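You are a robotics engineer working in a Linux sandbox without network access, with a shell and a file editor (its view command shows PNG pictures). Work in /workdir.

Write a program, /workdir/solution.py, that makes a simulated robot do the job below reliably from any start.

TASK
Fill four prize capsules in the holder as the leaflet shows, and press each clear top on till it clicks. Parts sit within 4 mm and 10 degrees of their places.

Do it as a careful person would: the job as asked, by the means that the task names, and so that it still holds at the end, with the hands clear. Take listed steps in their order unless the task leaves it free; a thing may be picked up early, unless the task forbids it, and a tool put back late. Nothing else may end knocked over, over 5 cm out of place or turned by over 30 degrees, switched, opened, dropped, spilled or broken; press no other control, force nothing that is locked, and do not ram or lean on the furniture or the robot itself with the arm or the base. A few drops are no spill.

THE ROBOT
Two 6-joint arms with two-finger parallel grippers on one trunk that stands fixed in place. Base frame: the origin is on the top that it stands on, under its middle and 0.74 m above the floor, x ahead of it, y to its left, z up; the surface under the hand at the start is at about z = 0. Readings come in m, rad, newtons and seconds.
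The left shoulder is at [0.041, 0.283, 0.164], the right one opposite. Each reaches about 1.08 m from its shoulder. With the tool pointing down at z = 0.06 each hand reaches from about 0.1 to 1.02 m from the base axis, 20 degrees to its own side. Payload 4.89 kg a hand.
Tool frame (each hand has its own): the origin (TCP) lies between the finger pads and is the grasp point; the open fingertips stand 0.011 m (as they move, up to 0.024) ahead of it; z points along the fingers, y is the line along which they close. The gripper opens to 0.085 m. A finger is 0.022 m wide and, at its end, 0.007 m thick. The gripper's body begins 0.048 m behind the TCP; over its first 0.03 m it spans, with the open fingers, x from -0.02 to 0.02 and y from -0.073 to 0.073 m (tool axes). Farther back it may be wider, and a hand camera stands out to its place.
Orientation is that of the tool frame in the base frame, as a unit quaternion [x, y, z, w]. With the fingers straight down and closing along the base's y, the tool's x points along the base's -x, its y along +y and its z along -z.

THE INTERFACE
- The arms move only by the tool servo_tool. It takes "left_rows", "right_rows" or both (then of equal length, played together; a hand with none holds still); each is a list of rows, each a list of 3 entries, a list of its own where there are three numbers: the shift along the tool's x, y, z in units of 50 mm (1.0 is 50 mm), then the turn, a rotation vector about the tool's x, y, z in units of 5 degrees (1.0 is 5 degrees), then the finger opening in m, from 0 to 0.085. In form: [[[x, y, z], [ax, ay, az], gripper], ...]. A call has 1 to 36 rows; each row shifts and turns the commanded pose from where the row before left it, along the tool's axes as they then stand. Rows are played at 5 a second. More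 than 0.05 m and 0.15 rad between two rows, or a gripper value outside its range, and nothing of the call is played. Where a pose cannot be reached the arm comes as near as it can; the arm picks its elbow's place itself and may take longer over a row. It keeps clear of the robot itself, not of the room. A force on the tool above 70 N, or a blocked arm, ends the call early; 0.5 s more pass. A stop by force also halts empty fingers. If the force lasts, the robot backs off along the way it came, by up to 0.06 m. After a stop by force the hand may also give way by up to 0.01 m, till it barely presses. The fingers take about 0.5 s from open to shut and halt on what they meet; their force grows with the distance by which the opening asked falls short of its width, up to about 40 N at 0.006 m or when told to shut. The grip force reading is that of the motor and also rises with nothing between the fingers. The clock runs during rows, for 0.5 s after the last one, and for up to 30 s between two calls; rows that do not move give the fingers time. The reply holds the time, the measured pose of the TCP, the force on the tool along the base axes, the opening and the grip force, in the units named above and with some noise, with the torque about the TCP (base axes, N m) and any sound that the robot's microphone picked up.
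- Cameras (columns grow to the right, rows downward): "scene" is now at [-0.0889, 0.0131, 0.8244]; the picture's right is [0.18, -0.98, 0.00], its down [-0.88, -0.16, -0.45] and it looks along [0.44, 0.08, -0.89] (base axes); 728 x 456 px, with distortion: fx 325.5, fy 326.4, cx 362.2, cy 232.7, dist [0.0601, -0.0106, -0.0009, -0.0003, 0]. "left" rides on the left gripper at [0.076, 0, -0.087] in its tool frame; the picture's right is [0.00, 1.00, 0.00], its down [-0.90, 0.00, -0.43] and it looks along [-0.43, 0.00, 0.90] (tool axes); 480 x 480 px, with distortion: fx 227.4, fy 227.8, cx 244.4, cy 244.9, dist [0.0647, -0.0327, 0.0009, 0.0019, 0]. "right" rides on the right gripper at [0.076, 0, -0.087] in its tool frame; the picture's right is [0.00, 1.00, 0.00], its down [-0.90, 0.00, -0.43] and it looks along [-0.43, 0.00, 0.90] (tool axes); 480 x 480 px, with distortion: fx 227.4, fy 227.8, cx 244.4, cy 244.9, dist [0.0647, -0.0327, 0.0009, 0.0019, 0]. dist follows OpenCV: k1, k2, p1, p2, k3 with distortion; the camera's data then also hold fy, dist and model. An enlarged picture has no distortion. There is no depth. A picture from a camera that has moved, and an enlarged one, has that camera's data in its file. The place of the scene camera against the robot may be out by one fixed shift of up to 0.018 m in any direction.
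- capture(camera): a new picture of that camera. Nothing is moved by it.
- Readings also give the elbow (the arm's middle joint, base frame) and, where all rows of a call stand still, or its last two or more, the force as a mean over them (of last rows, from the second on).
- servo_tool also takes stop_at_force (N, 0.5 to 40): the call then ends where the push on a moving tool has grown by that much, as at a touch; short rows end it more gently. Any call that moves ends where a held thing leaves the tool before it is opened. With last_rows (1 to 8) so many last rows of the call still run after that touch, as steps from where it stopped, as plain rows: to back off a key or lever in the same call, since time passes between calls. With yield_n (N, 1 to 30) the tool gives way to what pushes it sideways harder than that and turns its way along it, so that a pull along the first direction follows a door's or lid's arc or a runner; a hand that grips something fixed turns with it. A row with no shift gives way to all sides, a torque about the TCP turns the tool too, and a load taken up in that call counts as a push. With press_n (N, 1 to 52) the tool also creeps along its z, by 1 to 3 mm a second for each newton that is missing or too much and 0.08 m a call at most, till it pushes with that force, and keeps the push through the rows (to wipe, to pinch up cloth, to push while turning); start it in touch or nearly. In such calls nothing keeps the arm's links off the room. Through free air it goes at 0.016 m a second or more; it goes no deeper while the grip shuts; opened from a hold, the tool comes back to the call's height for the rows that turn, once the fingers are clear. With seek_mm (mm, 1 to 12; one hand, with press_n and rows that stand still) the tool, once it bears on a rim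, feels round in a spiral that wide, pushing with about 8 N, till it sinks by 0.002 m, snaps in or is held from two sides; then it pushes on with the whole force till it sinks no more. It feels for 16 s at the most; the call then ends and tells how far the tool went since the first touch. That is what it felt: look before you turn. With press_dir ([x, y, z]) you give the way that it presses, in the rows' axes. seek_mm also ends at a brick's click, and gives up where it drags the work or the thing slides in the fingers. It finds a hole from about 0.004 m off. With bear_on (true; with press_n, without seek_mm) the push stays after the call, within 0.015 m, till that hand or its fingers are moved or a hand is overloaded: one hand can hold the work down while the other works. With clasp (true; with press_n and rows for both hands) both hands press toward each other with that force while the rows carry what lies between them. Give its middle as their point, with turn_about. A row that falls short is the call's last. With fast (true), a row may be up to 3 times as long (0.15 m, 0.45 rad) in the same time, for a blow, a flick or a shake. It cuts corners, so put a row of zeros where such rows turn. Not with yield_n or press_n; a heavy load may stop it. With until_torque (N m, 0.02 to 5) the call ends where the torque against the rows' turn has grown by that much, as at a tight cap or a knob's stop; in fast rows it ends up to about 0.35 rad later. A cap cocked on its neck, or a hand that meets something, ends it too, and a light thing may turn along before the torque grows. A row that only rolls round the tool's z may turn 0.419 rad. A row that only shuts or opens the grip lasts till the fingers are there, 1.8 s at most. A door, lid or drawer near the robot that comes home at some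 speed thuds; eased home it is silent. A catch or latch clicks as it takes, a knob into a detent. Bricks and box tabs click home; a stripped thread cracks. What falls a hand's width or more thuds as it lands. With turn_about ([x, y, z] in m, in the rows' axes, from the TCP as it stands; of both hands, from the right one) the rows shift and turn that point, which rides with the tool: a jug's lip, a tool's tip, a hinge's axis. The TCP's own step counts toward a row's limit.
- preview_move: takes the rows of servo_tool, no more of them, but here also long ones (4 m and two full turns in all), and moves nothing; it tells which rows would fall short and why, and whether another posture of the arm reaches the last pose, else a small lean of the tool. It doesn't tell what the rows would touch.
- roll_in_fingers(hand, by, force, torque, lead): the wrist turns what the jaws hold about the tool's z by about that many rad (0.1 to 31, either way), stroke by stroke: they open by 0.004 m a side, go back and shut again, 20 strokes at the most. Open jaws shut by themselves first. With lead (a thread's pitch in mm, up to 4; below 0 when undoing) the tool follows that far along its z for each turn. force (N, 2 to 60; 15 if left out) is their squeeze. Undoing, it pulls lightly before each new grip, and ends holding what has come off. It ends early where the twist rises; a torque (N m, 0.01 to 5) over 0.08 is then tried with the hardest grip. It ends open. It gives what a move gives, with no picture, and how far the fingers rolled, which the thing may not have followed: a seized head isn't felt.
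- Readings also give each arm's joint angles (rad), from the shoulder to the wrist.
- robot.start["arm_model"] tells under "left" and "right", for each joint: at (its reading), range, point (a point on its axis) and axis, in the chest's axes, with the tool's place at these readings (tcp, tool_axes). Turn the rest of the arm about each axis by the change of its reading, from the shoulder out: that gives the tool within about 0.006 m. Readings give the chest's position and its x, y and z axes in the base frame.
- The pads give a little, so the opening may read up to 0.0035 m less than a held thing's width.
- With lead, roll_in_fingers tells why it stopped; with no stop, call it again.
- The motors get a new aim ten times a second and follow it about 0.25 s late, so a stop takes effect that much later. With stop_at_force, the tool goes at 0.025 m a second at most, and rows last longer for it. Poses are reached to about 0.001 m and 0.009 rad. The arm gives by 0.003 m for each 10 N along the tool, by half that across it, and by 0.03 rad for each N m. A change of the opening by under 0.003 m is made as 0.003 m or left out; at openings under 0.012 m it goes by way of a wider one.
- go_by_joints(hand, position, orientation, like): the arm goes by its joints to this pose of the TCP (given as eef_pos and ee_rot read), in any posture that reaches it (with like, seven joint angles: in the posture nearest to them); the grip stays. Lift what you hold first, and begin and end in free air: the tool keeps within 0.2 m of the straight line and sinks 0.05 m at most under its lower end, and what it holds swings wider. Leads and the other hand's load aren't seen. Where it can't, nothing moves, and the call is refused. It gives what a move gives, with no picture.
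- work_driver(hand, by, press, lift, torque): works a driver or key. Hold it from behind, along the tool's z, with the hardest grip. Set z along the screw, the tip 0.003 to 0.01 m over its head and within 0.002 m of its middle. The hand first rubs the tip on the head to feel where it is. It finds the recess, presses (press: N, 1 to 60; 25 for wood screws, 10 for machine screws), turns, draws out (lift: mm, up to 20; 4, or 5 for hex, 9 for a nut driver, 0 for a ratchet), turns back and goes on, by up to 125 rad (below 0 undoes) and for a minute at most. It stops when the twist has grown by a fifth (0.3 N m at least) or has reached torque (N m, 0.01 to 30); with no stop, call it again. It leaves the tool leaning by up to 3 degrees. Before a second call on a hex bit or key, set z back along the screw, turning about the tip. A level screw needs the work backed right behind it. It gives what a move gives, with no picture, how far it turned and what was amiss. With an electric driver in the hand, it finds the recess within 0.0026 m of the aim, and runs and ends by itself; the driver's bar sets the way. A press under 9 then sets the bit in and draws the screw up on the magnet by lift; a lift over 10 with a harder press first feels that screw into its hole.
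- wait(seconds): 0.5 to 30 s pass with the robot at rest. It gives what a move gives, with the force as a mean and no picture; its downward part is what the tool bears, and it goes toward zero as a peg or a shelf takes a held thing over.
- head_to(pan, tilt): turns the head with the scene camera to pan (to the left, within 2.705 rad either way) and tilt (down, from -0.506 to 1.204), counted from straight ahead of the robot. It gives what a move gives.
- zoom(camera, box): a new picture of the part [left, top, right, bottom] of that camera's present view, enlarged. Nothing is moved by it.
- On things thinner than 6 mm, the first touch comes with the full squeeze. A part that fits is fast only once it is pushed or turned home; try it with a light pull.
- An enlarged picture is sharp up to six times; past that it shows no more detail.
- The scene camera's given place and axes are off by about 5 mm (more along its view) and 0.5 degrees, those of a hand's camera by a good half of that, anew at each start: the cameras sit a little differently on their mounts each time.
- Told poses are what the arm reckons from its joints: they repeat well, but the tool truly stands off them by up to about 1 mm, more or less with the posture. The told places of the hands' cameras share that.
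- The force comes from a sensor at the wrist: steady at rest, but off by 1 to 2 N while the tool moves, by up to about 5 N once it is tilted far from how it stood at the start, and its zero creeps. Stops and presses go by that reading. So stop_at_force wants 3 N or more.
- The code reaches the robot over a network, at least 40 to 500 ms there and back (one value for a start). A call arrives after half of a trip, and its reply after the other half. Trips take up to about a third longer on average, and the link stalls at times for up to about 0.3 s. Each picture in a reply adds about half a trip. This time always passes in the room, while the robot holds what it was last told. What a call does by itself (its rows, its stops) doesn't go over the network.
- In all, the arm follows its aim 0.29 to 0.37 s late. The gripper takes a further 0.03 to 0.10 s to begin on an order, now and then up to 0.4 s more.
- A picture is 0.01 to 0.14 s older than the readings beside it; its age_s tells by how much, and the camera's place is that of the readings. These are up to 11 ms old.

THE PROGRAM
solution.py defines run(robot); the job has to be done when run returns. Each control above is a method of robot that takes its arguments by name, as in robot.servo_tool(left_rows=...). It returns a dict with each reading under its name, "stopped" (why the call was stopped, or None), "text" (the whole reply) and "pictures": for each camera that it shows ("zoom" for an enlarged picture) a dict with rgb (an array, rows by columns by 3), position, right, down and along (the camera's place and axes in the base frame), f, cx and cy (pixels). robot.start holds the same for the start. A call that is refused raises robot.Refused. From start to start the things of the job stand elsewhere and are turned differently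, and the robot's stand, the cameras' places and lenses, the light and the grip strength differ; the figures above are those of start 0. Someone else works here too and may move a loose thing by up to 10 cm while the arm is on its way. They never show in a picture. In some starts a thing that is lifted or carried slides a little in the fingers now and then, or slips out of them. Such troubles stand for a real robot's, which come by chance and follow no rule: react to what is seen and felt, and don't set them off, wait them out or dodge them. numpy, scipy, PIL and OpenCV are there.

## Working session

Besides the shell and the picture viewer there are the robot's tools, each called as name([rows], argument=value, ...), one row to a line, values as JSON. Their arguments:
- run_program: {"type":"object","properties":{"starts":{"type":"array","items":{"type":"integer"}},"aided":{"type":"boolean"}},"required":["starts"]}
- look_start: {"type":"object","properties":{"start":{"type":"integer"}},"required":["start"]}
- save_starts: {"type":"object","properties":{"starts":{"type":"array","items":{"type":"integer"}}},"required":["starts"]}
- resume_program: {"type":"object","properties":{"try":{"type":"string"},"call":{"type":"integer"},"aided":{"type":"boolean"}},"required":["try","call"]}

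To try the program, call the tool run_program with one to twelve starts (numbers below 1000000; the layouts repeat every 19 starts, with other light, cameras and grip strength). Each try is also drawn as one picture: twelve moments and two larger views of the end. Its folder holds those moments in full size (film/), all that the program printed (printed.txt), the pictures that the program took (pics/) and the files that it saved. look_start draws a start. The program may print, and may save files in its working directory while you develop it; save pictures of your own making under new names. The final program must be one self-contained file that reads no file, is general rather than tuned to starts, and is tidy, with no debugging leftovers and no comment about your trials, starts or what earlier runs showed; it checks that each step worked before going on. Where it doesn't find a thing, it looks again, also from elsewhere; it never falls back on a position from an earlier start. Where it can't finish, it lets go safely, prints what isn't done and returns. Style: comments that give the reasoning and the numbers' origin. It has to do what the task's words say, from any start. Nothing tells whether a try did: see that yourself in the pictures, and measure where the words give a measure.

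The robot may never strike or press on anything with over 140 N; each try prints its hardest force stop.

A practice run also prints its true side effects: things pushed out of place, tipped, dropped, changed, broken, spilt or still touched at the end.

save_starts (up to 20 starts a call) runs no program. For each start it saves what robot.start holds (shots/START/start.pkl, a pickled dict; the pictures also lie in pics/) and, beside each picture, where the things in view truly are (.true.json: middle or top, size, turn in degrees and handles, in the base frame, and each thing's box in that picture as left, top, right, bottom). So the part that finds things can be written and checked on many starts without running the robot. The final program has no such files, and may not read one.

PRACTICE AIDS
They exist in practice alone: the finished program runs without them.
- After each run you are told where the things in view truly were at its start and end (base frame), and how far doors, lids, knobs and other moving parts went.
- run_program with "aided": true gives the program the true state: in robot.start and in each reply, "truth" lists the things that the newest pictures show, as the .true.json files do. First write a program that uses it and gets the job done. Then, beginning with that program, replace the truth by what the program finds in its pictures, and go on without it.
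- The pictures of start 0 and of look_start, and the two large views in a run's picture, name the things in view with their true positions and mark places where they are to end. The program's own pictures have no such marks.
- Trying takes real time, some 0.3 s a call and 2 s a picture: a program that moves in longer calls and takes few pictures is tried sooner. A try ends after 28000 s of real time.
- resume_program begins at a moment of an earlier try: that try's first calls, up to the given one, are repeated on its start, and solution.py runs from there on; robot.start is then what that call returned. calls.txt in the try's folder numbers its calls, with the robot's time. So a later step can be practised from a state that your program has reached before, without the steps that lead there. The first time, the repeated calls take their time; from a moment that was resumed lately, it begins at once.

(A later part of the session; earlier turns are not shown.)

```bash
cd /workdir && cat dev/c_move.py dev/d_survey.py
```

```text
# ------------------------------------------------------------------ the arms and their room
# A pose is [x, y, z, yaw, pitch]: the TCP, the turn of the hand about the vertical (not
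# wrapped, so that it tells how far the wrist is wound) and its lean about the closing line.

ARM_BASE = np.array([0.06, 0.42, 0.164])    # the left shoulder's hub, from arm_model
CAMERA_PLACE = np.array([0.076, 0.0, -0.087])
CAMERA_AXES = np.array([[0.0, -0.902, -0.4315], [1.0, 0.0, 0.0], [0.0, -0.4315, 0.902]])


def tool_axes(poses):
    """The tool's x, y and z as columns, for one pose or many."""
    yaw, pitch = poses[..., 3], poses[..., 4, None]
    ahead = heading(yaw)
    return np.stack([np.sin(pitch) * UP - np.cos(pitch) * ahead, heading(yaw + np.pi / 2),
                     -np.cos(pitch) * UP - np.sin(pitch) * ahead], -1)


def pose_with(local, point, yaw, pitch=0.0):
    """The pose that puts a point of the tool frame on a point of the room."""
    pose = np.array([0.0, 0.0, 0.0, yaw, pitch])
    pose[:3] = point - tool_axes(pose) @ local
    return pose


def backed(pose, distance):
    """The pose drawn back along the fingers."""
    return np.concatenate([pose[..., :3] - distance * tool_axes(pose)[..., 2], pose[..., 3:]], -1)


def raised(pose, height):
    return pose + [0.0, 0.0, height, 0.0, 0.0]


def fingertip(gap):
    """How far the fingertips stand ahead of the TCP: they swing on links of 57 mm."""
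    return np.sqrt(0.057 ** 2 - (gap / 2 - 0.0052) ** 2) - 0.0321


def arm_links(side, poses):
    """The links as capsules (end, end, radius), and the room in rad to the joints' limits.

    Lengths and limits are those of arm_model, in the elbow-up posture that the arms keep.
    The right arm is worked out as the left one's mirror image.
    """
    poses = poses * [1, side, 1, side, 1]
    tcp, axes = poses[:, :3], tool_axes(poses)
    fingers = axes[:, :, 2]
    wrist = tcp - 0.242 * fingers - ARM_BASE
    radius = length(wrist[:, :2])
    swing = np.arctan2(wrist[:, 1], wrist[:, 0]) + np.arcsin(np.minimum(1, 0.134 / radius))
    out, across = heading(swing), heading(swing + np.pi / 2)
    hinge = np.cross(fingers, across)
    hinge /= length(hinge)[:, None]
    target = wrist - 0.1 * hinge
    reach, rise = (target * out).sum(1), target[:, 2]
    bend = np.arccos(np.clip((reach ** 2 + rise ** 2 - 0.425 ** 2 - 0.392 ** 2)
                             / (2 * 0.425 * 0.392), -1, 1))
    lift = np.arctan2(reach, rise) - np.arctan2(0.392 * np.sin(bend), 0.425 + 0.392 * np.cos(bend))
    nod = lift + bend + np.pi / 2 - np.arctan2((hinge * out).sum(1), hinge[:, 2])
    roll = np.arctan2(-(axes[:, :, 1] * hinge).sum(1), -(axes[:, :, 0] * hinge).sum(1))
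    roll = poses[:, 3] - swing + wrapped(roll - poses[:, 3] + swing)
    slack = np.min([2.862 - bend, bend - 0.3, lift + 1.65, 4.76 - nod, 3.054 - abs(roll),
                    2.0 - abs(swing), 10 * (radius - 0.145)], 0)
    hub = ARM_BASE + 0 * out
    elbow = hub + 0.425 * (np.sin(lift)[:, None] * out + np.cos(lift)[:, None] * UP)
    knee = hub + target
    links = {'base': (hub * [1, 1, 0], hub + 0.02 * UP, 0.06),
             'shoulder': (hub - 0.038 * across, hub - 0.158 * across, 0.06),
             'upper arm': (hub - 0.138 * across, elbow - 0.138 * across, 0.05),
             'elbow': (elbow - 0.027 * across, elbow - 0.147 * across, 0.055),
             'forearm': (elbow - 0.007 * across, knee + 0.127 * across, 0.038),
             'wrist 1': (knee + 0.147 * across, knee + 0.007 * across, 0.04),
             'wrist 2': (knee - 0.01 * hinge, knee + 0.11 * hinge, 0.04),
             'wrist 3': (hub + wrist - 0.02 * fingers, tcp - 0.11 * fingers, 0.04)}
    mirror = np.array([1, side, 1])
    return {name: (a * mirror, b * mirror, r) for name, (a, b, r) in links.items()}, slack


def hand_balls(gap):
    """The hand as balls [x, y, z, radius] of the tool frame: (fingers, all the rest)."""
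    tip = fingertip(gap)
    fingers, body = [], [[0.08, 0, -0.097, 0.024], [0.055, 0, -0.115, 0.012],
                         [-0.04, 0, -0.095, 0.02], [0, 0, -0.11, 0.04]]
    for s in (-1, 1):
        # A finger is 22 mm wide, 7 mm thick at its end and 13 mm from 6 mm up.
        fingers += [[x, s * (gap / 2 + y), tip - back, 0.004] for x in (-0.008, 0, 0.008)
                    for y, back in ((0.004, 0.004), (0.010, 0.010), (0.010, 0.020), (0.010, 0.030))]
        body += [[0, s * (gap / 2 + 0.019), tip - 0.048, 0.016], [0, s * (gap / 4 + 0.04), -0.05, 0.016],
                 [0, s * 0.056, -0.075, 0.016], [0, s * 0.022, -0.07, 0.026]]
    return np.array(fingers), np.array(body)


def load_balls(thing):
    """A held thing as a wreath of balls that are as thick as it is."""
    half = thing.model.depth(np.eye(3))
    middles = thing.place + (thing.model.radius + 0.002 - half) * heading(np.arange(8) * np.pi / 4) @ thing.axes.T
    return np.column_stack([middles, np.full(8, half)])


def to_capsule(points, a, b, radius):
    a, along = np.atleast_2d(a)[:, None], np.atleast_2d(b - a)[:, None]
    share = np.clip(((points - a) * along).sum(-1) / (along * along).sum(-1), 0, 1)
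    return length(points - a - share[..., None] * along) - radius


def to_box(points, middle, half):
    beyond = abs(points - middle) - half
    return length(np.maximum(beyond, 0)) + np.minimum(beyond.max(-1), 0)


def to_post(points, place, radius, top):
    aside, above = length(points[..., :2] - place[:2]) - radius, points[..., 2] - top
    return np.where((aside > 0) & (above > 0), np.hypot(aside, above), np.maximum(aside, above))


def to_pole(points):
    """The leaning pole of the camera mast between the arms."""
    return to_capsule(points, 0.1 * UP, np.array([-0.14, 0, 0.75]), 0.02)


def to_mast(points):
    return np.min([to_pole(points), to_post(points, np.zeros(2), 0.05, 0.042),
                   to_box(points, [-0.0175, 0, 0.0965], [0.0925, 0.027, 0.0085])], 0)


def between(start, end, step, turn):
    """Poses on the straight way, the end included, at most that step and turn apart."""
    count = np.ceil(max(length(end[:3] - start[:3]) / step, abs(end[3:] - start[3:]).sum() / turn, 1))
    return np.linspace(start, end, int(count) + 1)[1:]


class Hand:
    """One arm with its gripper and camera."""

    def __init__(self, robot, name, table):
        self.robot, self.name, self.table = robot, name, table
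        self.side = 1 if name == 'left' else -1
        # Out to the side, so that even this arm's shoulder is turned out of the other's way.
        self.parking = np.array([0.3, self.side * 0.6, 0.33, 0.0, 0.0])
        self.mount = np.zeros(6)    # how the camera truly sits against its told place
        self.grey = None            # the table's colour in this camera
        self.holder = None          # [x, y, yaw] as this arm finds it; the arms differ by 1 mm
        self.load = None            # the thing that is held
        self.failed = []            # poses that did not work, and are not tried again
        self.pose = np.zeros(5)
        self.aim = np.eye(3)        # the commanded tool axes
        self.take(robot.start)
        self.opening = min(self.gap, 0.085)

    def take(self, reply):
        """Notes the readings, and counts further rows from where the tool really is."""
        def read(key):
            return reply[f'{self.name}_{key}']
        self.place = np.array(read('eef_pos'))
        self.axes = Rotation.from_quat(read('ee_rot')).as_matrix()
        self.gap, self.squeeze = read('finger_gap'), read('grip_force')
        self.table.clicks += any('snap' in line or 'click' in line
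                                 for line in reply['text'].splitlines() if line.startswith('heard'))
        self.pose = np.r_[self.place, self.pose[3:]]
        # Turns are reached to 0.009 rad; beyond that the arm has fallen short of its aim.
        if Rotation.from_matrix(self.aim.T @ self.axes).magnitude() > 0.015:
            joints = read('joint angles')
            wound = self.side * (joints[6] - joints[0])
            yaw = np.arctan2(-self.axes[0, 1], self.axes[1, 1])
            self.pose[3:] = wound + wrapped(yaw - wound), np.arctan2(self.axes[2, 0], -self.axes[2, 2])
            self.aim = self.axes

    def holds(self):
        """Whether the fingers are pressing on something that keeps them apart."""
        return self.gap > self.opening + 0.001 and self.squeeze > 5

    def at(self, pose):
        return length((self.pose - pose) / [0.005, 0.005, 0.005, 0.03, 0.03]) < 1

    def rows(self, poses, step, turn):
        """Rows that lead straight through the poses, each with the pose that it makes for."""
        rows, place, axes = [], self.place, self.aim
        for start, end in zip([self.pose, *poses], poses):
            for pose in between(start, end, step, turn):
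                spin = Rotation.from_matrix(axes.T @ tool_axes(pose)).as_rotvec()
                parts = 1 + int(length(spin) / (turn + 0.015))
                rows += [([((pose[:3] - place) @ axes * (part == 0) / 0.05).tolist(),
                           (np.degrees(spin) / parts / 5).tolist(), self.opening], pose) for part in range(parts)]
                place, axes = pose[:3], tool_axes(pose)
        return rows

    def play(self, *poses, gap=None, step=0.04, still=2, **options):
        """Goes straight through the poses and settles.  Returns why it stopped early, or None."""
        self.opening = float(self.opening if gap is None else gap)
        rows = self.rows(poses, step, 0.13) + [([[0, 0, 0], [0, 0, 0], self.opening], None)] * still
        for first in range(0, len(rows), 36):
            batch = rows[first:first + 36]
            reply = self.robot.servo_tool(**{f'{self.name}_rows': [row for row, _ in batch]}, **options)
            for pose in [pose for _, pose in batch if pose is not None][-1:]:
                self.pose, self.aim = pose, tool_axes(pose)
            self.take(reply)
            if reply['stopped']:
                break
        return reply['stopped']

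    def set_gap(self, gap):
        self.play(gap=gap, still=4)

    def room(self, poses, gap, ignore=None):
        """For each pose, the room that is left beyond the safety margins; below 0 it is blocked."""
        poses = np.atleast_2d(poses)
        links, slack = arm_links(self.side, poses)
        fingers, body = hand_balls(gap)
        balls = np.vstack([body, fingers] + ([] if self.load is None else [load_balls(self.load)]))
        hand = poses[:, None, :3] + np.einsum('nij,kj->nki', tool_axes(poses), balls[:, :3])
        hand_radius = balls[:, 3]
        arm = np.concatenate([np.linspace(*links[name][:2], 5, axis=1)
                              for name in ('wrist 1', 'wrist 2', 'wrist 3', 'forearm')], 1)
        both = np.concatenate([hand, arm], 1)
        radius = np.r_[hand_radius, np.full(arm.shape[1], 0.04)]
        spans = [self.table.to_fixtures(both) - radius - 0.006,
                 self.table.to_things(hand, ignore) - hand_radius - 0.0015,
                 hand[:, :len(body), 2] - body[:, 3] - 0.008,
                 to_mast(both) - radius - 0.012]
        # The controller refuses to come within about 0.04 of the robot's own links.
        spans += [to_pole(both) - radius - 0.04, to_capsule(hand, *links['forearm']) - hand_radius - 0.04]
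        spans += [to_pole(np.linspace(*links[name][:2], 6, axis=1)) - links[name][2] - 0.04
                  for name in ('upper arm', 'elbow')]
        spans += [(to_capsule(both, *links[name]) - radius - 0.04)[:, :-5]
                  for name in ('base', 'shoulder', 'upper arm')]
        other = self.table.hands[self.side > 0]
        spans += [to_capsule(both, *link) - radius - 0.045
                  for link in arm_links(other.side, other.parking[None])[0].values()]
        return np.min([span.min(1) for span in spans] + [0.1 * (slack - 0.08)], 0)

    def choice(self, poses, gap, ignore=None):
        """A cost for each pose: small if it is roomy and untried, and endless if it is blocked."""
        room = self.room(poses, gap, ignore)
        cost = np.where(room < 0, np.inf, 2 * ramp(room, 0.006, 0.0))
        for pose in self.failed:
            cost += 10 * (length((poses - pose) / [0.03, 0.03, 0.07, 0.3, 0.2]) < 1)
        return cost

    def clear(self, way, gap):
        """Whether the straight legs of a way are free; leaving a tight spot is allowed."""
        for start, end in zip([self.pose, *way], way):
            room = self.room(np.vstack([start, between(start, end, 0.008, 0.1)]), gap)
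            if room.min() < min(0.0, room[0] - 0.001) or (end is not way[-1] and room[-1] < -0.002):
                return False
        return True

    def ways_to(self, goal):
        """Ways to the goal, the best first: straight, over a lift, or by way of open spots."""
        start = self.pose
        if self.load is not None:
            for route in self.table.routes(start[:2], goal[:2]):
                shares = np.cumsum(length(np.diff(route, axis=0)) + 1e-6)
                way = [np.r_[spot, start[2:] + (goal[2:] - start[2:]) * share / shares[-1]]
                       for spot, share in zip(route[1:], shares)]
                yield way
                yield [raised(pose, 0.022) for pose in [start] + way] + [goal]
        yield [goal]
        for height in (0.085, 0.12, 0.17):
            yield [raised(pose, max(0.0, height - pose[2])) for pose in (start, goal)] + [goal]
        for height, x, y in itertools.product((0.13, 0.25), (0.28, 0.36, 0.2), (0.12, 0.25, 0.0, 0.38)):
            spot = np.array([x, self.side * y, height])
            yield [np.r_[spot, (start[3:] + goal[3:]) / 2], goal]
            for back in (0.0, 0.04):
                yield [backed(start, back), np.r_[spot, start[3:]], np.r_[spot, start[3], 0.0],
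                       np.r_[spot, goal[3], 0.0], np.r_[spot, goal[3:]], backed(goal, back), goal]

    def travel(self, goal, gap=None):
        """Goes to a pose in free air by a way that the controller accepts; gently with a load."""
        widest = max(self.gap, gap or 0.0)
        free = (way for way in self.ways_to(goal) if self.clear(way, widest))
        for way in itertools.islice(free, 8):
            rows = [row for row, _ in self.rows(way, 0.3, 0.6)]
            if 'fall short' not in self.robot.preview_move(**{f'{self.name}_rows': rows})['text']:
                stopped = self.play(*way, gap=gap, step=0.04 if self.load is None else 0.025)
                if not stopped and not self.at(goal):
                    stopped = self.play(goal, still=4)      # after a long way the arm may lag
                if self.load is not None and not self.holds():
                    raise Trouble('the part slipped out of the fingers')
                if not stopped and self.at(goal):
                    return
                break
        self.failed.append(goal)
        raise Trouble(f'the {self.name} hand cannot get to {np.round(goal, 2)}')

    def land(self, goal):
        """Goes straight to the goal, feeling for obstacles.  Returns how far short it ended.

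        The arm ignores steps under about 1 mm, so the last 6 mm are one fresh step,
        counted from the measured pose; that lands within about 0.5 mm.
        """
        back = self.place - goal[:3]
        short = np.r_[goal[:3] + 0.006 * back / length(back), goal[3:]]
        for _ in range(3):
            if self.play(short, step=0.004, stop_at_force=5) or self.play(goal, step=0.002, stop_at_force=5):
                break
            if length(self.place[:2] - goal[:2]) < 0.0008:
                break
        return length(self.place - goal[:3])

    def withdraw(self, distance):
        self.play(backed(self.pose, distance), step=0.015)

    def park(self):
        if length(self.place - self.parking[:3]) > 0.02:
            self.travel(self.parking)

    def look(self, point=None, radius=None):
        """A picture: the whole view, or an enlargement of that radius round a point."""
        if point is None:
            return View(self.robot.capture(camera=self.name)['pictures'][self.name], self)
        lens = dict(self.robot.start['pictures'][self.name], position=self.place + self.axes @ CAMERA_PLACE)
        lens.update(zip(('right', 'down', 'along'), (self.axes @ CAMERA_AXES).T))
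        whole = View(lens, self)
        pixels = whole.pixels(point + radius * np.vstack([whole.axes.T[:2], -whole.axes.T[:2]]))
        # A box of a sixth of the picture gives all the sharpness there is.
        size = np.array(whole.rgb.shape[1::-1])
        half = np.clip(np.ptp(pixels, axis=0).max() / 2, size.min() / 12, size.min() / 2)
        middle = np.clip(pixels.mean(0), half, size - half)
        box = np.r_[middle - half, middle + half].round().astype(int).tolist()
        return View(self.robot.zoom(camera=self.name, box=box)['pictures']['zoom'], self)


# ------------------------------------------------------------------ the survey

CELL = 0.0015
GRID = np.stack(np.meshgrid(np.arange(-0.12, 0.62, CELL), np.arange(-0.62, 0.62, CELL), 0.0,
                            indexing='ij'), -1)[:, :, 0]
FINGER_ROW = 275        # the open fingers fill a hand camera's picture below this row


def whiteness(image):
    """Paper, plate and die are warmer in colour than the grey table, though not always brighter."""
    return (ramp(tint(image, 0, 2), 0.01, 0.06) * ramp(saturation(image), 0.3, 0.2)
            * ramp(image.mean(2), 0.2, 0.35))


def glassiness(image):
    """About 1 higher on a clear top than on the table round it."""
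    return (tint(image, 1, 0).clip(-0.02, 0.04) / 0.022 * ramp(saturation(image), 0.16, 0.1)
            * ramp(image.mean(2), 0.15, 0.3))


def ring_mean(values, inner, outer):
    reach = int(outer / CELL) + 1
    radius = CELL * np.hypot(*np.mgrid[-reach:reach + 1, -reach:reach + 1])
    ring = ((radius >= inner) & (radius < outer)).astype(np.float32)
    return cv2.filter2D(values.astype(np.float32), -1, ring / ring.sum())


def peaks(score, least):
    """The best places of a map, as (score, point)."""
    cells = np.argwhere((score > least) & (score == cv2.dilate(score, np.ones((25, 25)))))
    return sorted(((score[i, j], GRID[i, j]) for i, j in cells), key=lambda peak: -peak[0])[:8]


class Chart:
    """Whole pictures laid flat at half the height of the parts, and merged."""

    LEVEL = GRID + 0.011 * UP

    def __init__(self, views, table):
        self.images, self.weights = [], []
        for view in views:
            pixels = view.pixels(self.LEVEL)
            rays = np.linspace(self.LEVEL[::4, ::4], view.place, 24)[:-3]
            hidden = table.to_screens(rays.reshape(1, -1, 3), view).reshape(rays.shape[:-1]).min(0) < 0.005
            seen = (view.inside(pixels) & (pixels[..., 1] < FINGER_ROW)
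                    & (cv2.resize(hidden.astype(np.uint8), GRID.shape[1::-1]) == 0))
            self.images.append(sampled(view.image(), pixels))
            # Steep views count most, since they smear a part's height least over the table.
            self.weights.append(seen * (view.place[2] / length(GRID - view.place)) ** 4)
        self.known = ramp(sum(self.weights), 0.03, 0.1)

    def merged(self, feature, *arguments):
        total = sum(feature(image, *arguments) * weight for image, weight in zip(self.images, self.weights))
        return self.known * total / (sum(self.weights) + 1e-6)

    def spots(self, kind):
        """How much each cell looks like the middle of such a part: a full disc with nothing round it."""
        if kind == 'die':       # what is hidden may be white too, as the leaflet is
            values = self.merged(whiteness)
            return ring_mean(values, 0, 0.009) - ring_mean(values + 1 - self.known, 0.016, 0.022)
        values = self.merged(glassiness) if kind == 'top' else self.merged(likeness, kind)
        if kind in PRIZES:
            return ring_mean(values, 0, 0.009) - ring_mean(values, 0.016, 0.022)
        core, band = ring_mean(values, 0, 0.013), ring_mean(values, 0.013, 0.024)
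        return band + np.minimum(core - band, 0.05) - ring_mean(values, 0.031, 0.038)

    def holder(self):
        """The four rings that best keep the holder's pattern, as [x, y, yaw], or None."""
        found = []
        for colour in RINGS:
            values = self.merged(likeness, colour)
            score = ring_mean(values, 0.018, 0.027) - 0.6 * (ring_mean(values, 0, 0.012)
                                                             + ring_mean(values, 0.033, 0.037))
            found.append([complex(*point[:2]) for _, point in peaks(score, 0.3)])
        pattern = np.array([complex(*place) for place in RINGS.values()])
        best, least = None, 0.008
        for rings in map(np.array, itertools.product(*found)):
            middle = rings.mean()
            yaw = np.angle(((rings - middle) * pattern.conj()).sum())
            miss = abs(rings - middle - pattern * np.exp(1j * yaw)).max()
            if miss < least:
                best, least = np.array([middle.real, middle.imag, yaw]), miss
        return best

    def leaflet(self, holder):
        """The middle of the leaflet's foot, as [x, y, yaw], or None: paper beyond it, table before."""
        paper = (2 * self.merged(whiteness) - self.known) * (off_plate(holder, GRID) > 0.008)
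        steps = CELL * np.stack(np.mgrid[-45:46, -165:166, 0:1], -1)[:, :, 0]
        found = []
        for yaw in np.arange(-0.25, 0.25, 0.01):
            beyond, aside, _ = np.moveaxis(steps @ about_z(yaw), -1, 0)
            sheet = (beyond > 0) & (beyond < 0.015) & (abs(aside) < LEAFLET_HALF)
            pattern = 2.0 * sheet - ((abs(beyond) < 0.015) & (abs(aside) < LEAFLET_HALF + 0.025))
            score = cv2.filter2D(paper, -1, pattern / abs(pattern).sum()) * (GRID[..., 0] > holder[0])
            found.append((score.max(), *GRID[np.unravel_index(score.argmax(), score.shape)][:2], yaw))
        score, x, y, yaw = max(found)
        # The chart lies 11 mm above the foot, which draws it some 5 mm toward the cameras.
        return np.array([x + 0.005, y, yaw]) if score > 0.35 else None


def off_plate(holder, points):
    """The level distance from the holder's plate; below 0 over it."""
    return to_box((points[..., :2] - holder[:2]) @ about_z(holder[2])[:2, :2], 0.0, PLATE_HALF)


class Thing:
    """A part as last seen: in the base frame, or in the tool's frame while it is held."""

    def __init__(self, kind, place, score):
        self.kind, self.model, self.place, self.score = kind, MODELS[kind], place, score
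        self.axes = np.eye(3)
        self.keyed = kind not in ('star', 'flower')     # whether its yaw is known beyond its period

    def post(self):
        """The upright cylinder that it takes up, as (place, radius, top)."""
        return self.place, self.model.radius + 0.001, self.place[2] + self.model.depth(-self.axes)


class Table:
    """What is known of the table and of what stands on it."""

    def __init__(self, robot):
        self.holder = self.leaflet = None
        self.loose = []
        self.built = {}     # for each ring with a cup, the height of what stands on it
        self.placed = set()     # the cups and prizes that are in their places
        self.clicks = 0         # how many have been heard
        self.hands = [Hand(robot, name, self) for name in ('left', 'right')]

    def to_fixtures(self, points):
        """The distance to what bounds the work place.

        The leaflet leans back from its foot, and its prop reaches nearly to the wall.  Low
        things of other jobs stand along that wall, and from 0.55 m to either side.
        """
        if self.leaflet is None:
            return np.ones(points.shape[:-1])
        shifted = points - [*self.leaflet[:2], 0.0]
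        local = shifted @ about_z(self.leaflet[2])
        face = np.array([-LEAFLET_HEIGHT, 0.0, LEAFLET_BACK]) / np.hypot(LEAFLET_HEIGHT, LEAFLET_BACK)
        leaflet = np.max([local @ face, abs(local[..., 1]) - LEAFLET_HALF, local[..., 2] - LEAFLET_HEIGHT], 0)
        return np.min([leaflet, LEAFLET_BACK - shifted[..., 0],
                       np.maximum(0.09 - shifted[..., 0], points[..., 2] - 0.07),
                       np.maximum(0.53 - abs(points[..., 1] - self.holder[1]), points[..., 2] - 0.13)], 0)

    def posts(self, ignore=None):
        return ([thing.post() for thing in self.loose if thing is not ignore]
                + [(ring_middle(self.holder, colour), TOP_RADIUS, top) for colour, top in self.built.items()])

    def to_things(self, points, ignore=None):
        if self.holder is None:
            return points[..., 2] - 0.06
        rings = [(ring_middle(self.holder, colour), RING_OUTSIDE, RING_TOP) for colour in RINGS]
        return np.min([np.maximum(off_plate(self.holder, points), points[..., 2] - PLATE_TOP)]
                      + [to_post(points, *post) for post in rings + self.posts(ignore)], 0)

    def ring_at(self, place):
        """The colour of the ring that this place is over, or None."""
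        return next((colour for colour in RINGS
                     if length((place - ring_middle(self.holder, colour))[:2]) < 0.014), None)

    def floor_under(self, kind, place):
        if self.ring_at(place) in self.built:
            return TOP_SEAT if kind == 'top' else PLATE_TOP + CUP_FLOOR
        return PLATE_TOP if off_plate(self.holder, place) < 0 else 0.0

    def routes(self, start, goal):
        """Level routes for a load, the best first.  It is not carried over other things needlessly."""
        spots = [on_holder(self.holder, np.array([x, y, 0.0]))[:2]
                 for x, y in itertools.product((-0.125, 0, 0.125), repeat=2) if x or y]
        spots += [(start + goal) / 2 + 0.08 * way for way in WAYS[::15]]
        posts = self.posts()

        def cost(route):
            points = np.linspace(route[:-1], route[1:], 25)
            risk = 1 + 6 * ramp(off_plate(self.holder, points), 0.03, 0.0)
            for place, radius, _ in posts:
                risk += 6 * ramp(length(points - place[:2]) - radius, 0.035, 0.015)
            return length(np.diff(route, axis=0)) @ risk.mean(0) + 0.02 * len(route)
        return sorted((np.array([start, *via, goal]) for count in range(3)
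                       for via in itertools.permutations(spots, count)), key=cost)[:30]

    def to_screens(self, points, view):
        """The distance to what can hide the table in that view: mast, leaflet and the arms."""
        spans = [to_mast(points), self.to_fixtures(points)]
        for hand in self.hands:
            links, _ = arm_links(hand.side, (view.pose if hand is view.hand else hand.parking)[None])
            spans += [to_capsule(points, *links[name]) - 0.005 for name in ('base', 'shoulder', 'upper arm')]
        return np.min(spans, 0)

    def note(self, views):
        """Replaces the loose things in the area that these pictures show by those seen now."""
        chart = Chart(views, self)
        shown = ring_mean(chart.known, 0, 0.02)
        self.loose = [thing for thing in self.loose
                      if shown.flat[length(GRID[..., :2] - thing.place[:2]).argmin()] < 0.9]
        found = []
        for kind, model in MODELS.items():
            for score, point in [] if kind in self.placed else peaks(chart.spots(kind), 0.4):
                # The holder's own colours look somewhat like parts.
                if off_plate(self.holder, point) < 0:
                    score *= score - 0.15 if kind not in ('die', 'top') else 0.0
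                score *= ramp(self.to_fixtures(point), 0.0, 0.012)
                height = self.floor_under(kind, point) + model.depth(np.eye(3))
                found.append(Thing(kind, point + height * UP, score))
        for thing in sorted(found, key=lambda thing: -thing.score):
            if thing.score > 0.3 and all(length(thing.place[:2] - other.place[:2]) > other.post()[1]
                                         for other in self.loose):
                self.loose.append(thing)
```

```bash
cd /workdir && cat dev/b1_view.py dev/b2_parts.py
```

```text
# ------------------------------------------------------------------ pictures

# Hue in degrees, as (middle, half width), once the camera's colour cast is taken out.
HUES = {'yellow': (48, 14), 'green': (125, 35), 'blue': (210, 22), 'pink': (333, 13),
        'heart': (357, 13), 'star': (25, 13), 'flower': (277, 25)}
WAYS = heading(np.arange(60) * np.pi / 30)[:, :2]


def ramp(values, low, high):
    return np.clip((values - low) / (high - low), 0, 1)


def blurred(image, sigma):
    return cv2.GaussianBlur(image, (0, 0), sigma)


def sampled(image, pixels):
    pixels = pixels.astype(np.float32)
    return cv2.remap(image, pixels[..., 0], pixels[..., 1], cv2.INTER_LINEAR,
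                     borderMode=cv2.BORDER_REPLICATE)


def saturation(image):
    """The 0.08 keeps the grain of nearly black places from counting as colour."""
    return np.ptp(image, axis=2) / (image.max(2) + 0.08)


def likeness(image, colour):
    """From 0 to 1: how well each pixel shows one of the parts' colours."""
    middle, half = HUES[colour]
    off = abs(wrapped(cv2.cvtColor(image, cv2.COLOR_RGB2HSV)[..., 0] - middle, 360))
    return ramp(off, half + 3, half - 3) * ramp(saturation(image), 0.15, 0.35)


class View:
    """A hand camera's picture, with the camera's place corrected for its mount."""

    def __init__(self, picture, hand):
        self.picture, self.rgb = picture, picture['rgb']
        self.hand, self.pose = hand, hand.pose
        self.told_axes = Rotation.from_matrix(
            np.column_stack([picture[key] for key in ('right', 'down', 'along')])).as_matrix()
        self.use_mount(hand.mount)

    def use_mount(self, mount):
        self.place = self.picture['position'] + self.told_axes @ mount[:3]
        self.axes = self.told_axes @ cv2.Rodrigues(mount[3:])[0]
        return self

    def image(self):
        """RGB in which the grey table has no colour and a brightness of about 0.7."""
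        return (self.rgb * (0.7 / self.hand.grey)).astype(np.float32)

    def pixels(self, points):
        lens = self.picture
        local = (points - self.place) @ self.axes
        flat = local[..., :2] / np.maximum(local[..., 2:], 1e-3)
        if 'dist' in lens:
            k1, k2, p1, p2, _ = lens['dist']
            x, y = flat[..., 0], flat[..., 1]
            r2 = np.minimum(x * x + y * y, 2.5)     # the lens model folds back beyond the corners
            flat = flat * (1 + k1 * r2 + k2 * r2 * r2)[..., None] + np.stack(
                [2 * p1 * x * y + p2 * (r2 + 2 * x * x), 2 * p2 * x * y + p1 * (r2 + 2 * y * y)], -1)
        return flat * [lens['f'], lens.get('fy', lens['f'])] + [lens['cx'], lens['cy']]

    def on_level(self, pixel, height):
        """Where the ray through a pixel of an enlargement meets that height."""
        lens = self.picture
        ray = self.axes @ np.r_[(pixel - [lens['cx'], lens['cy']]) / lens['f'], 1.0]
        return self.place + ray * (height - self.place[2]) / ray[2]

    def scale(self, point):
        """Pixels to the metre at that point."""
        return self.picture['f'] / ((point - self.place) @ self.axes[:, 2])

    def inside(self, pixels, margin=2):
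        return ((pixels > margin) & (pixels < np.array(self.rgb.shape[1::-1]) - 1 - margin)).all(-1)


def turned_body(*profile):
    """Points of a round body from its profile of (radius, height)."""
    spokes = heading(np.arange(120) * np.pi / 60)
    return np.vstack([radius * spokes + height * UP for radius, height in profile])


def edges_near(image, sign, pixels, reach):
    """Offsets along WAYS to the strongest edge within reach, and whether there is one.

    With sign 1 the image must grow outward, with -1 fall; with 0 any change counts.
    """
    steps = np.linspace(-reach, reach, 2 * int(max(reach, 3)) + 1)
    strip = sampled(image, pixels[:, None] + steps[:, None] * WAYS[:, None])
    slope = np.gradient(strip.reshape(len(WAYS), len(steps), -1), steps, axis=1)
    strength = sign * slope[..., 0] if sign else length(slope)
    best = strength.argmax(1)
    inner = best.clip(1, len(steps) - 2)
    before, peak, after = (strength[np.arange(len(WAYS)), inner + k] for k in (-1, 0, 1))
    between = (before - after) / np.minimum(2 * (before - 2 * peak + after), -1e-9)
    within = ((pixels > 2) & (pixels < np.array(image.shape[1::-1]) - 3)).all(1)
    found = within & (best == inner) & (peak > 0.2 * np.percentile(peak, 75))
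    return steps[inner] + between.clip(-1, 1) * (steps[1] - steps[0]), found


def fit_outlines(outlines, guess, spread, reaches):
    """Fits values so that convex outlines fall on edges of the pictures.

    An outline is (image, sign, points, project), and project(values, points) gives pixels.
    In each round the outermost points are matched with edges within reach.  The spread says
    how far the guess is trusted.  Returns the values and the share of the outlines that fits.
    """
    values, spread = np.array(guess, float), np.array(spread, float)
    for reach in reaches:
        marks = []
        for image, sign, points, project in outlines:
            pixels = project(values, points)
            rim = (pixels @ WAYS.T).argmax(0)
            offset, found = edges_near(image, sign, pixels[rim], reach)
            marks.append((project, points[rim][found], WAYS[found],
                          ((pixels[rim] * WAYS).sum(1) + offset)[found]))

        def misses(trial):
            return np.concatenate([(project(trial, points) * ways).sum(1) - edge
                                   for project, points, ways, edge in marks])
        for _ in range(4):
            miss = misses(values)
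            slopes = np.column_stack([misses(values + 0.01 * step) - miss for step in np.diag(spread)]) / 0.01
            weighted = slopes.T / (1 + (miss / max(1.0, reach / 5)) ** 2)
            # Neighbouring edges err alike, so some thirty of them count as one against the guess.
            values = values - spread * np.linalg.solve(weighted @ slopes + 30 * np.eye(len(values)),
                                                       weighted @ miss + 30 * (values - guess) / spread)
    return values, (abs(misses(values)) < 1.5).sum() / (len(WAYS) * len(outlines))


# ------------------------------------------------------------------ the holder

def on_holder(holder, points):
    return points @ about_z(holder[2]).T + [holder[0], holder[1], 0.0]


def ring_middle(holder, colour):
    return on_holder(holder, np.r_[RINGS[colour], PLATE_TOP])


def fit_holder(views, holder):
    """Finds the camera's mount and the holder's place together from several sides.

    A mount error turns with the wrist and the holder does not, which tells the two apart.
    """
    hole = turned_body((RING_INSIDE, PLATE_TOP))
    wall = turned_body((RING_OUTSIDE, PLATE_TOP), (RING_OUTSIDE, RING_TOP))
    outlines = []
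    for view in views:
        def project(values, points, view=view):
            return view.use_mount(values[3:]).pixels(on_holder(values, points))
        image = blurred(saturation(view.image()), 0.8)
        for place in RINGS.values():
            outlines += [(image, 1, hole + np.r_[place, 0], project),
                         (image, -1, wall + np.r_[place, 0], project)]
    # The spreads are the mounts' stated errors: about 3 mm and 0.3 degrees.
    values, share = fit_outlines(outlines, np.r_[holder, np.zeros(6)],
                                 [0.02, 0.02, 0.1] + [0.003] * 3 + [0.005] * 3, (24, 12, 5, 3))
    return values[:3], values[3:], share

# ------------------------------------------------------------------ the parts
# A part's frame lies in its middle, z up.  In its place a prize's x is that of the holder:
# the heart's cleft, the looped point of star and flower and a three of the die face that way.

Sight = collections.namedtuple('Sight', 'place axes quality')


def slab(outline):
    """A prize as four layers of its outline: 15 mm thick, with bevelled faces."""
    return np.array([scale * outline + height * UP for scale, height in
                     ((0.87, -0.0075), (1.0, -0.0055), (1.0, 0.0055), (0.87, 0.0075))])


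def five_fold(*corners):
    """An outline from the corners (degrees, radius) of one of its five points."""
    return np.array([radius * heading(np.radians(72 * k + angle)) for k in range(5) for angle, radius in corners])


def heart_outline():
    """The usual heart curve, 23 mm wide."""
    t = np.arange(24) * np.pi / 12
    ahead = 13 * np.cos(t) - 5 * np.cos(2 * t) - 2 * np.cos(3 * t) - np.cos(4 * t) + 2.5
    return 0.00073 * np.column_stack([ahead, 16 * np.sin(t) ** 3, 0 * t])


def die_pips():
    """Each pip as (normal of its face, outline): five on top, twos and threes round about."""
    pips = [((0, 0, 1), (a, b, 0)) for a, b in ((0, 0), (1, 1), (1, -1), (-1, 1), (-1, -1))]
    pips += [((s, 0, 0), (0, -a, a)) for s in (1, -1) for a in (-1, 0, 1)]
    pips += [((0, s, 0), (a, 0, a)) for s in (1, -1) for a in (-1, 1)]
    circle = 0.0011 * heading(np.arange(8) * np.pi / 4)
    return [(np.array(normal), 0.009 * np.array(normal) + 0.0045 * np.array(spot)
             + np.roll(circle, np.flatnonzero(normal)[0] + 1, axis=1)) for normal, spot in pips]


def on_edge(outline):
    """The ways in which a slab can stand on the long sides of its outline's hull."""
    hull = outline[cv2.convexHull(outline[:, :2].astype(np.float32), returnPoints=False)[:, 0]]
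    sides = np.roll(hull, -1, axis=0) - hull
    longest = sides[np.argsort(-length(sides))[:3]]
    return [np.array([side / length(side), -UP, np.cross(UP, side / length(side))]) for side in longest]


class Model:
    """A kind of part.

    It looks alike after a turn by period, can lie tumbled in those ways, and has that width
    between the fingers at the height of its waist.  Round parts have outlines to fit edges to.
    """

    def __init__(self, points, period, tumbled, width, waist, outlines=()):
        self.points, self.period, self.tumbled = points, period, tumbled
        self.width, self.waist, self.outlines = width, waist, outlines
        self.radius = length(points[..., :2]).max()

    def depth(self, axes):
        """How far it reaches below its middle when turned so."""
        return -(self.points @ axes[2]).min()


def build_models():
    over = np.diag([1.0, -1.0, -1.0])
    bowl = turned_body((0.014, 0), (0.0195, 0.005), (0.0232, 0.011), (CUP_RADIUS, 0.018),
                       (CUP_RADIUS, 0.022), (0.0222, CUP_HEIGHT)) - CUP_HEIGHT / 2 * UP
    lip = turned_body((LIP_INSIDE, CUP_HEIGHT / 2))
    dome = turned_body((TOP_RADIUS, 0), *[(TOP_RADIUS * np.cos(a), 0.004 + 0.023 * np.sin(a))
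                                          for a in np.linspace(0, np.pi / 2, 10)]) - TOP_HEIGHT / 2 * UP
    cube = 0.009 * np.array(list(itertools.product((-1, 1), repeat=3)))
    models = dict.fromkeys(RINGS, Model(bowl, 0, [over], 2 * CUP_RADIUS, 0.006, (bowl, lip)))
    models['top'] = Model(dome, 0, [over], 2 * TOP_RADIUS, -0.0095, (dome,))
    models['die'] = Model(cube, np.pi / 2, [turn for turn in Rotation.create_group('O').as_matrix()
                                            if turn[2, 2] < 0.5], 0.018, 0.0)
    models['heart'] = Model(slab(heart_outline()), 2 * np.pi, on_edge(heart_outline()), 0.021, 0.0)
    for name, outline in (('star', five_fold((0, 0.012), (36, 0.0057))),
                          ('flower', five_fold((-12.5, 0.0102), (0, 0.0115), (12.5, 0.0102), (36, 0.0067)))):
        models[name] = Model(slab(outline), 2 * np.pi / 5, on_edge(outline)[:1], 0.021, 0.0)
    return models


MODELS, PIPS = build_models(), die_pips()


def yaw_of(axes):
    return np.arctan2(axes[1, 0], axes[0, 0])


def tint(image, first, second):
    return np.log((image[..., first] + 0.03) / (image[..., second] + 0.03))


def evidence(image, kind, scale):
    """From 0 to 1: how much each pixel speaks for that kind of part; scale is pixels to the metre."""
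    if kind == 'top':
        # The table seen through a top is about 2.5 % richer in green against red.
        soft = blurred(image, max(1.0, 0.0004 * scale))
        return (ramp(tint(soft, 1, 0), 0.002, 0.024) * ramp(saturation(soft), 0.16, 0.1)
                * ramp(soft.mean(2), 0.1, 0.2))
    if kind == 'die':
        # Pips are far darker than the white within 2 mm, whichever way one goes; shadows are not.
        light, reach = image.min(2), int(0.002 * scale)
        offsets = np.stack(np.mgrid[-reach:reach + 1, -reach:reach + 1], -1)
        lines = [((abs(offsets @ way) < 0.7) & (length(offsets) <= reach)).astype(np.uint8) for way in WAYS[:30:3]]
        white = np.min([cv2.morphologyEx(light, cv2.MORPH_CLOSE, line) for line in lines], 0)
        return ramp(light / (white + 0.01), 0.75, 0.45) * ramp(white, 0.06, 0.12)
    return likeness(image, kind)


def painted(view, kind, place, axes, shrink, walls):
    """How surely the part (of the die: its pips) would show in each pixel of the shrunk picture.

    That is 1 for what faces up, and the value of walls for the rest.
    """
    mask = np.zeros([int(side * shrink) for side in view.rgb.shape[:2]], np.float32)

    def corners(points):
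        return (((view.pixels(place + points @ axes.T) + 0.5) * shrink - 0.5) * 16).round().astype(np.int32)
    if kind == 'die':
        toward = (view.place - place) @ axes
        for normal, outline in PIPS:
            if normal @ toward > 0.009 + 0.12 * length(toward):
                cv2.fillPoly(mask, [corners(outline)], 1.0 if normal @ axes[2] > 0.6 else walls, shift=4)
    elif kind in PRIZES:
        layers = MODELS[kind].points
        following = np.roll(layers, -1, axis=1)
        facets = np.stack([layers[:-1], following[:-1], following[1:], layers[1:]], 2).reshape(-1, 4, 3)
        normals = np.cross(facets[:, 2] - facets[:, 0], facets[:, 3] - facets[:, 1])
        rises = np.r_[-axes[2, 2], axes[2, 2], normals @ axes[2] / length(normals)]
        polygons = [*corners(layers[[0, -1]]), *corners(facets)]
        for index in np.argsort(rises):
            cv2.fillPoly(mask, [polygons[index]], np.interp(rises[index], (0.3, 0.8), (walls, 1.0)), shift=4)
    else:
        cv2.fillConvexPoly(mask, cv2.convexHull(corners(MODELS[kind].points[::3])), 1.0, shift=4)
    return mask


class Matcher:
    """Lays a part's silhouette over the evidence for it in an enlargement.

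    Evidence within the silhouette votes for a pose, and evidence that is lacking there against it.
    In or over a cup a prize's walls take on the cup's colour, so their lack counts for little.
    """

    SHRINK = 0.5

    def __init__(self, view, kind, near, by_cup):
        self.view, self.kind, self.near, self.walls = view, kind, near, 0.15 if by_cup else 1.0
        image = cv2.resize(view.image(), None, fx=self.SHRINK, fy=self.SHRINK, interpolation=cv2.INTER_AREA)
        self.scale = view.scale(near) * self.SHRINK
        self.shown = evidence(image, kind, self.scale).astype(np.float32)

    def mask(self, place, axes):
        return painted(self.view, self.kind, place, axes, self.SHRINK, self.walls)

    def votes(self, place, axes):
        mask = self.mask(place, axes)
        return float(((mask + (mask > 0)) * self.shown).sum() - mask.sum())

    def rated(self, place, axes):
        """A sight whose quality is the overlap over the union, within 4 mm of the silhouette."""
        mask = self.mask(place, axes)
        size = 2 * int((0.007 if self.kind == 'die' else 0.004) * self.scale) + 1
        around = cv2.dilate(mask, cv2.getStructuringElement(cv2.MORPH_ELLIPSE, (size, size))) > 0
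        union = self.shown[around].sum() + (mask * (1 - self.shown)).sum()
        return Sight(place, axes, self.shown[mask > 0].sum() / (union + 1))

    def slid(self, axes, floor):
        """The best place on that floor for the part turned so, as (votes, place, axes)."""
        place = np.r_[self.near[:2], floor + MODELS[self.kind].depth(axes)]
        mask = self.mask(place, axes)
        left, top, width, height = cv2.boundingRect((mask > 0).astype(np.uint8))
        if not width:
            return -np.inf, place, axes
        mask = mask[top:top + height, left:left + width]
        _, votes, _, corner = cv2.minMaxLoc(cv2.matchTemplate(self.shown, mask + (mask > 0), cv2.TM_CCORR))
        pixel = self.view.pixels(place) + (np.array(corner) - [left, top]) / self.SHRINK
        return votes - mask.sum(), self.view.on_level(pixel, place[2]), axes

    def refined(self, place, axes, shifts, spins, doubt=0.0):
        """Betters the pose along those shifts and turns, as (votes, place, axes).

        Each of them must win that many votes to be made in full.
        """
        def moved(steps):
            return (place + steps[:len(shifts)] @ shifts,
                    cv2.Rodrigues(steps[len(shifts):] @ spins)[0] @ axes)
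        count = len(shifts) + len(spins)
        best = minimize(lambda steps: doubt * abs(steps).sum() - self.votes(*moved(steps)), np.zeros(count),
                        method='Nelder-Mead', options=dict(
                            initial_simplex=np.vstack([np.zeros(count), np.eye(count)]) - 0.25,
                            xatol=0.05, fatol=2.0, maxfev=60 * count))
        return (-best.fun, *moved(best.x))

    def lying(self, rests, floor):
        """The best pose on that floor among those ways of lying, at any yaw."""
        period = MODELS[self.kind].period
        found = []
        for rest in rests:
            span = period if rest[2, 2] > 0.9 or self.kind == 'die' or not period else 2 * np.pi
            found.append(max((self.slid(about_z(yaw) @ rest, floor) for yaw in np.arange(0, span + 1e-6, 0.13)),
                             key=lambda entry: entry[0]))
        found.sort(key=lambda entry: -entry[0])
        found = [self.refined(place, axes, 0.001 * np.eye(3)[:2], 0.08 * UP[None]) for _, place, axes in found[:4]]
        return self.rated(*max(found, key=lambda entry: entry[0])[1:])


def fit_round(view, kind, place, axes, shifts, spins, reaches=(8, 4, 3)):
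    """Betters a cup's or top's pose by its edges; shifts and spins say how far it may be off."""
    def moved(values):
        return place + values[:len(shifts)] @ shifts, cv2.Rodrigues(values[len(shifts):] @ spins)[0] @ axes

    def project(values, points):
        new_place, new_axes = moved(values)
        return view.pixels(new_place + points @ new_axes.T)
    image, sign = np.sqrt(blurred(view.image(), 1.2)), 0     # the root evens out light and shade
    if kind == 'top':
        image, sign = image.mean(2), -1     # its very edge shines, so the light drops just outside
    count = len(shifts) + len(spins)
    values, share = fit_outlines([(image, sign, points, project) for points in MODELS[kind].outlines],
                                 np.zeros(count), np.ones(count), reaches)
    return Sight(*moved(values), share)


def loop_side(view, kind, sight):
    """The turn from the sight's x to the point that bears the gold loop, or None if it is hidden."""
    image = view.image()
    hue = cv2.cvtColor(image, cv2.COLOR_RGB2HSV)[..., 0]
    gold = (ramp(hue, 34, 39) * ramp(hue, 80, 70) * ramp(saturation(image), 0.15, 0.3)).astype(np.float32)
    turns = np.arange(5) * 2 * np.pi / 5
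    # The loop stands out by about 1.4 mm at half height.
    spots = np.array(list(itertools.product(MODELS[kind].radius + np.array([0.0003, 0.0007, 0.0011]),
                                            (-0.0005, 0, 0.0005), (-0.002, 0, 0.002))))
    points = np.array([sight.place + spots @ (sight.axes @ about_z(turn)).T for turn in turns])
    seen = sampled(gold, view.pixels(points)).mean(1)
    return turns[seen.argmax()] if seen.max() > 0.08 + 2 * np.sort(seen)[-2] else None


def eye_side_up(view, sight):
    """The flower's sight, turned over if need be so that its one white middle is on the z side."""
    toward = np.sign((view.place - sight.place) @ sight.axes[:, 2])
    points = sight.place + turned_body((0.0015, 0.008 * toward)) @ sight.axes.T
    white = np.median(saturation(sampled(view.image(), view.pixels(points)[None]))) < 0.3
    return sight if white == (toward > 0) else sight._replace(axes=sight.axes * [1, -1, -1])


def measure(view, kind, near, floor):
    """The pose of a part that lies on that floor somewhere in an enlargement."""
    matcher, model = Matcher(view, kind, near, floor > PLATE_TOP), MODELS[kind]
    upright = matcher.lying([about_z(k * np.pi / 2) for k in range(4 if kind == 'die' else 1)], floor)
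    sights = [upright, matcher.lying(model.tumbled, floor)]
    if kind not in PRIZES:
        fits = [fit_round(view, kind, sight.place, sight.axes, 0.003 * np.eye(3)[:2], NONE) for sight in sights]
        sights = [fit._replace(quality=(fit.quality + sight.quality) / 2) for fit, sight in zip(fits, sights)]
    # Parts mostly lie upright, so a tumbled pose has to fit clearly better.
    sight = sights[int(sights[1].quality > sights[0].quality + 0.03)]
    return eye_side_up(view, sight) if kind == 'flower' else sight


def measure_held(view, kind, place, axes, tool):
    """The pose of a held part that was expected there.  The pads let it slide and swing between them."""
    slides = tool.T[[0, 2]]
    if kind in PRIZES:
        matcher = Matcher(view, kind, place, True)
        fit = matcher.refined(place, axes, 0.002 * tool.T, 0.12 * tool.T[1:], 0.04 * matcher.mask(place, axes).sum())
        return matcher.rated(*fit[1:])
    return fit_round(view, kind, place, axes, np.vstack([0.003 * slides, 0.001 * tool.T[1]]),
                     0.1 * tool.T[1:2], (24, 12, 5, 3))
```

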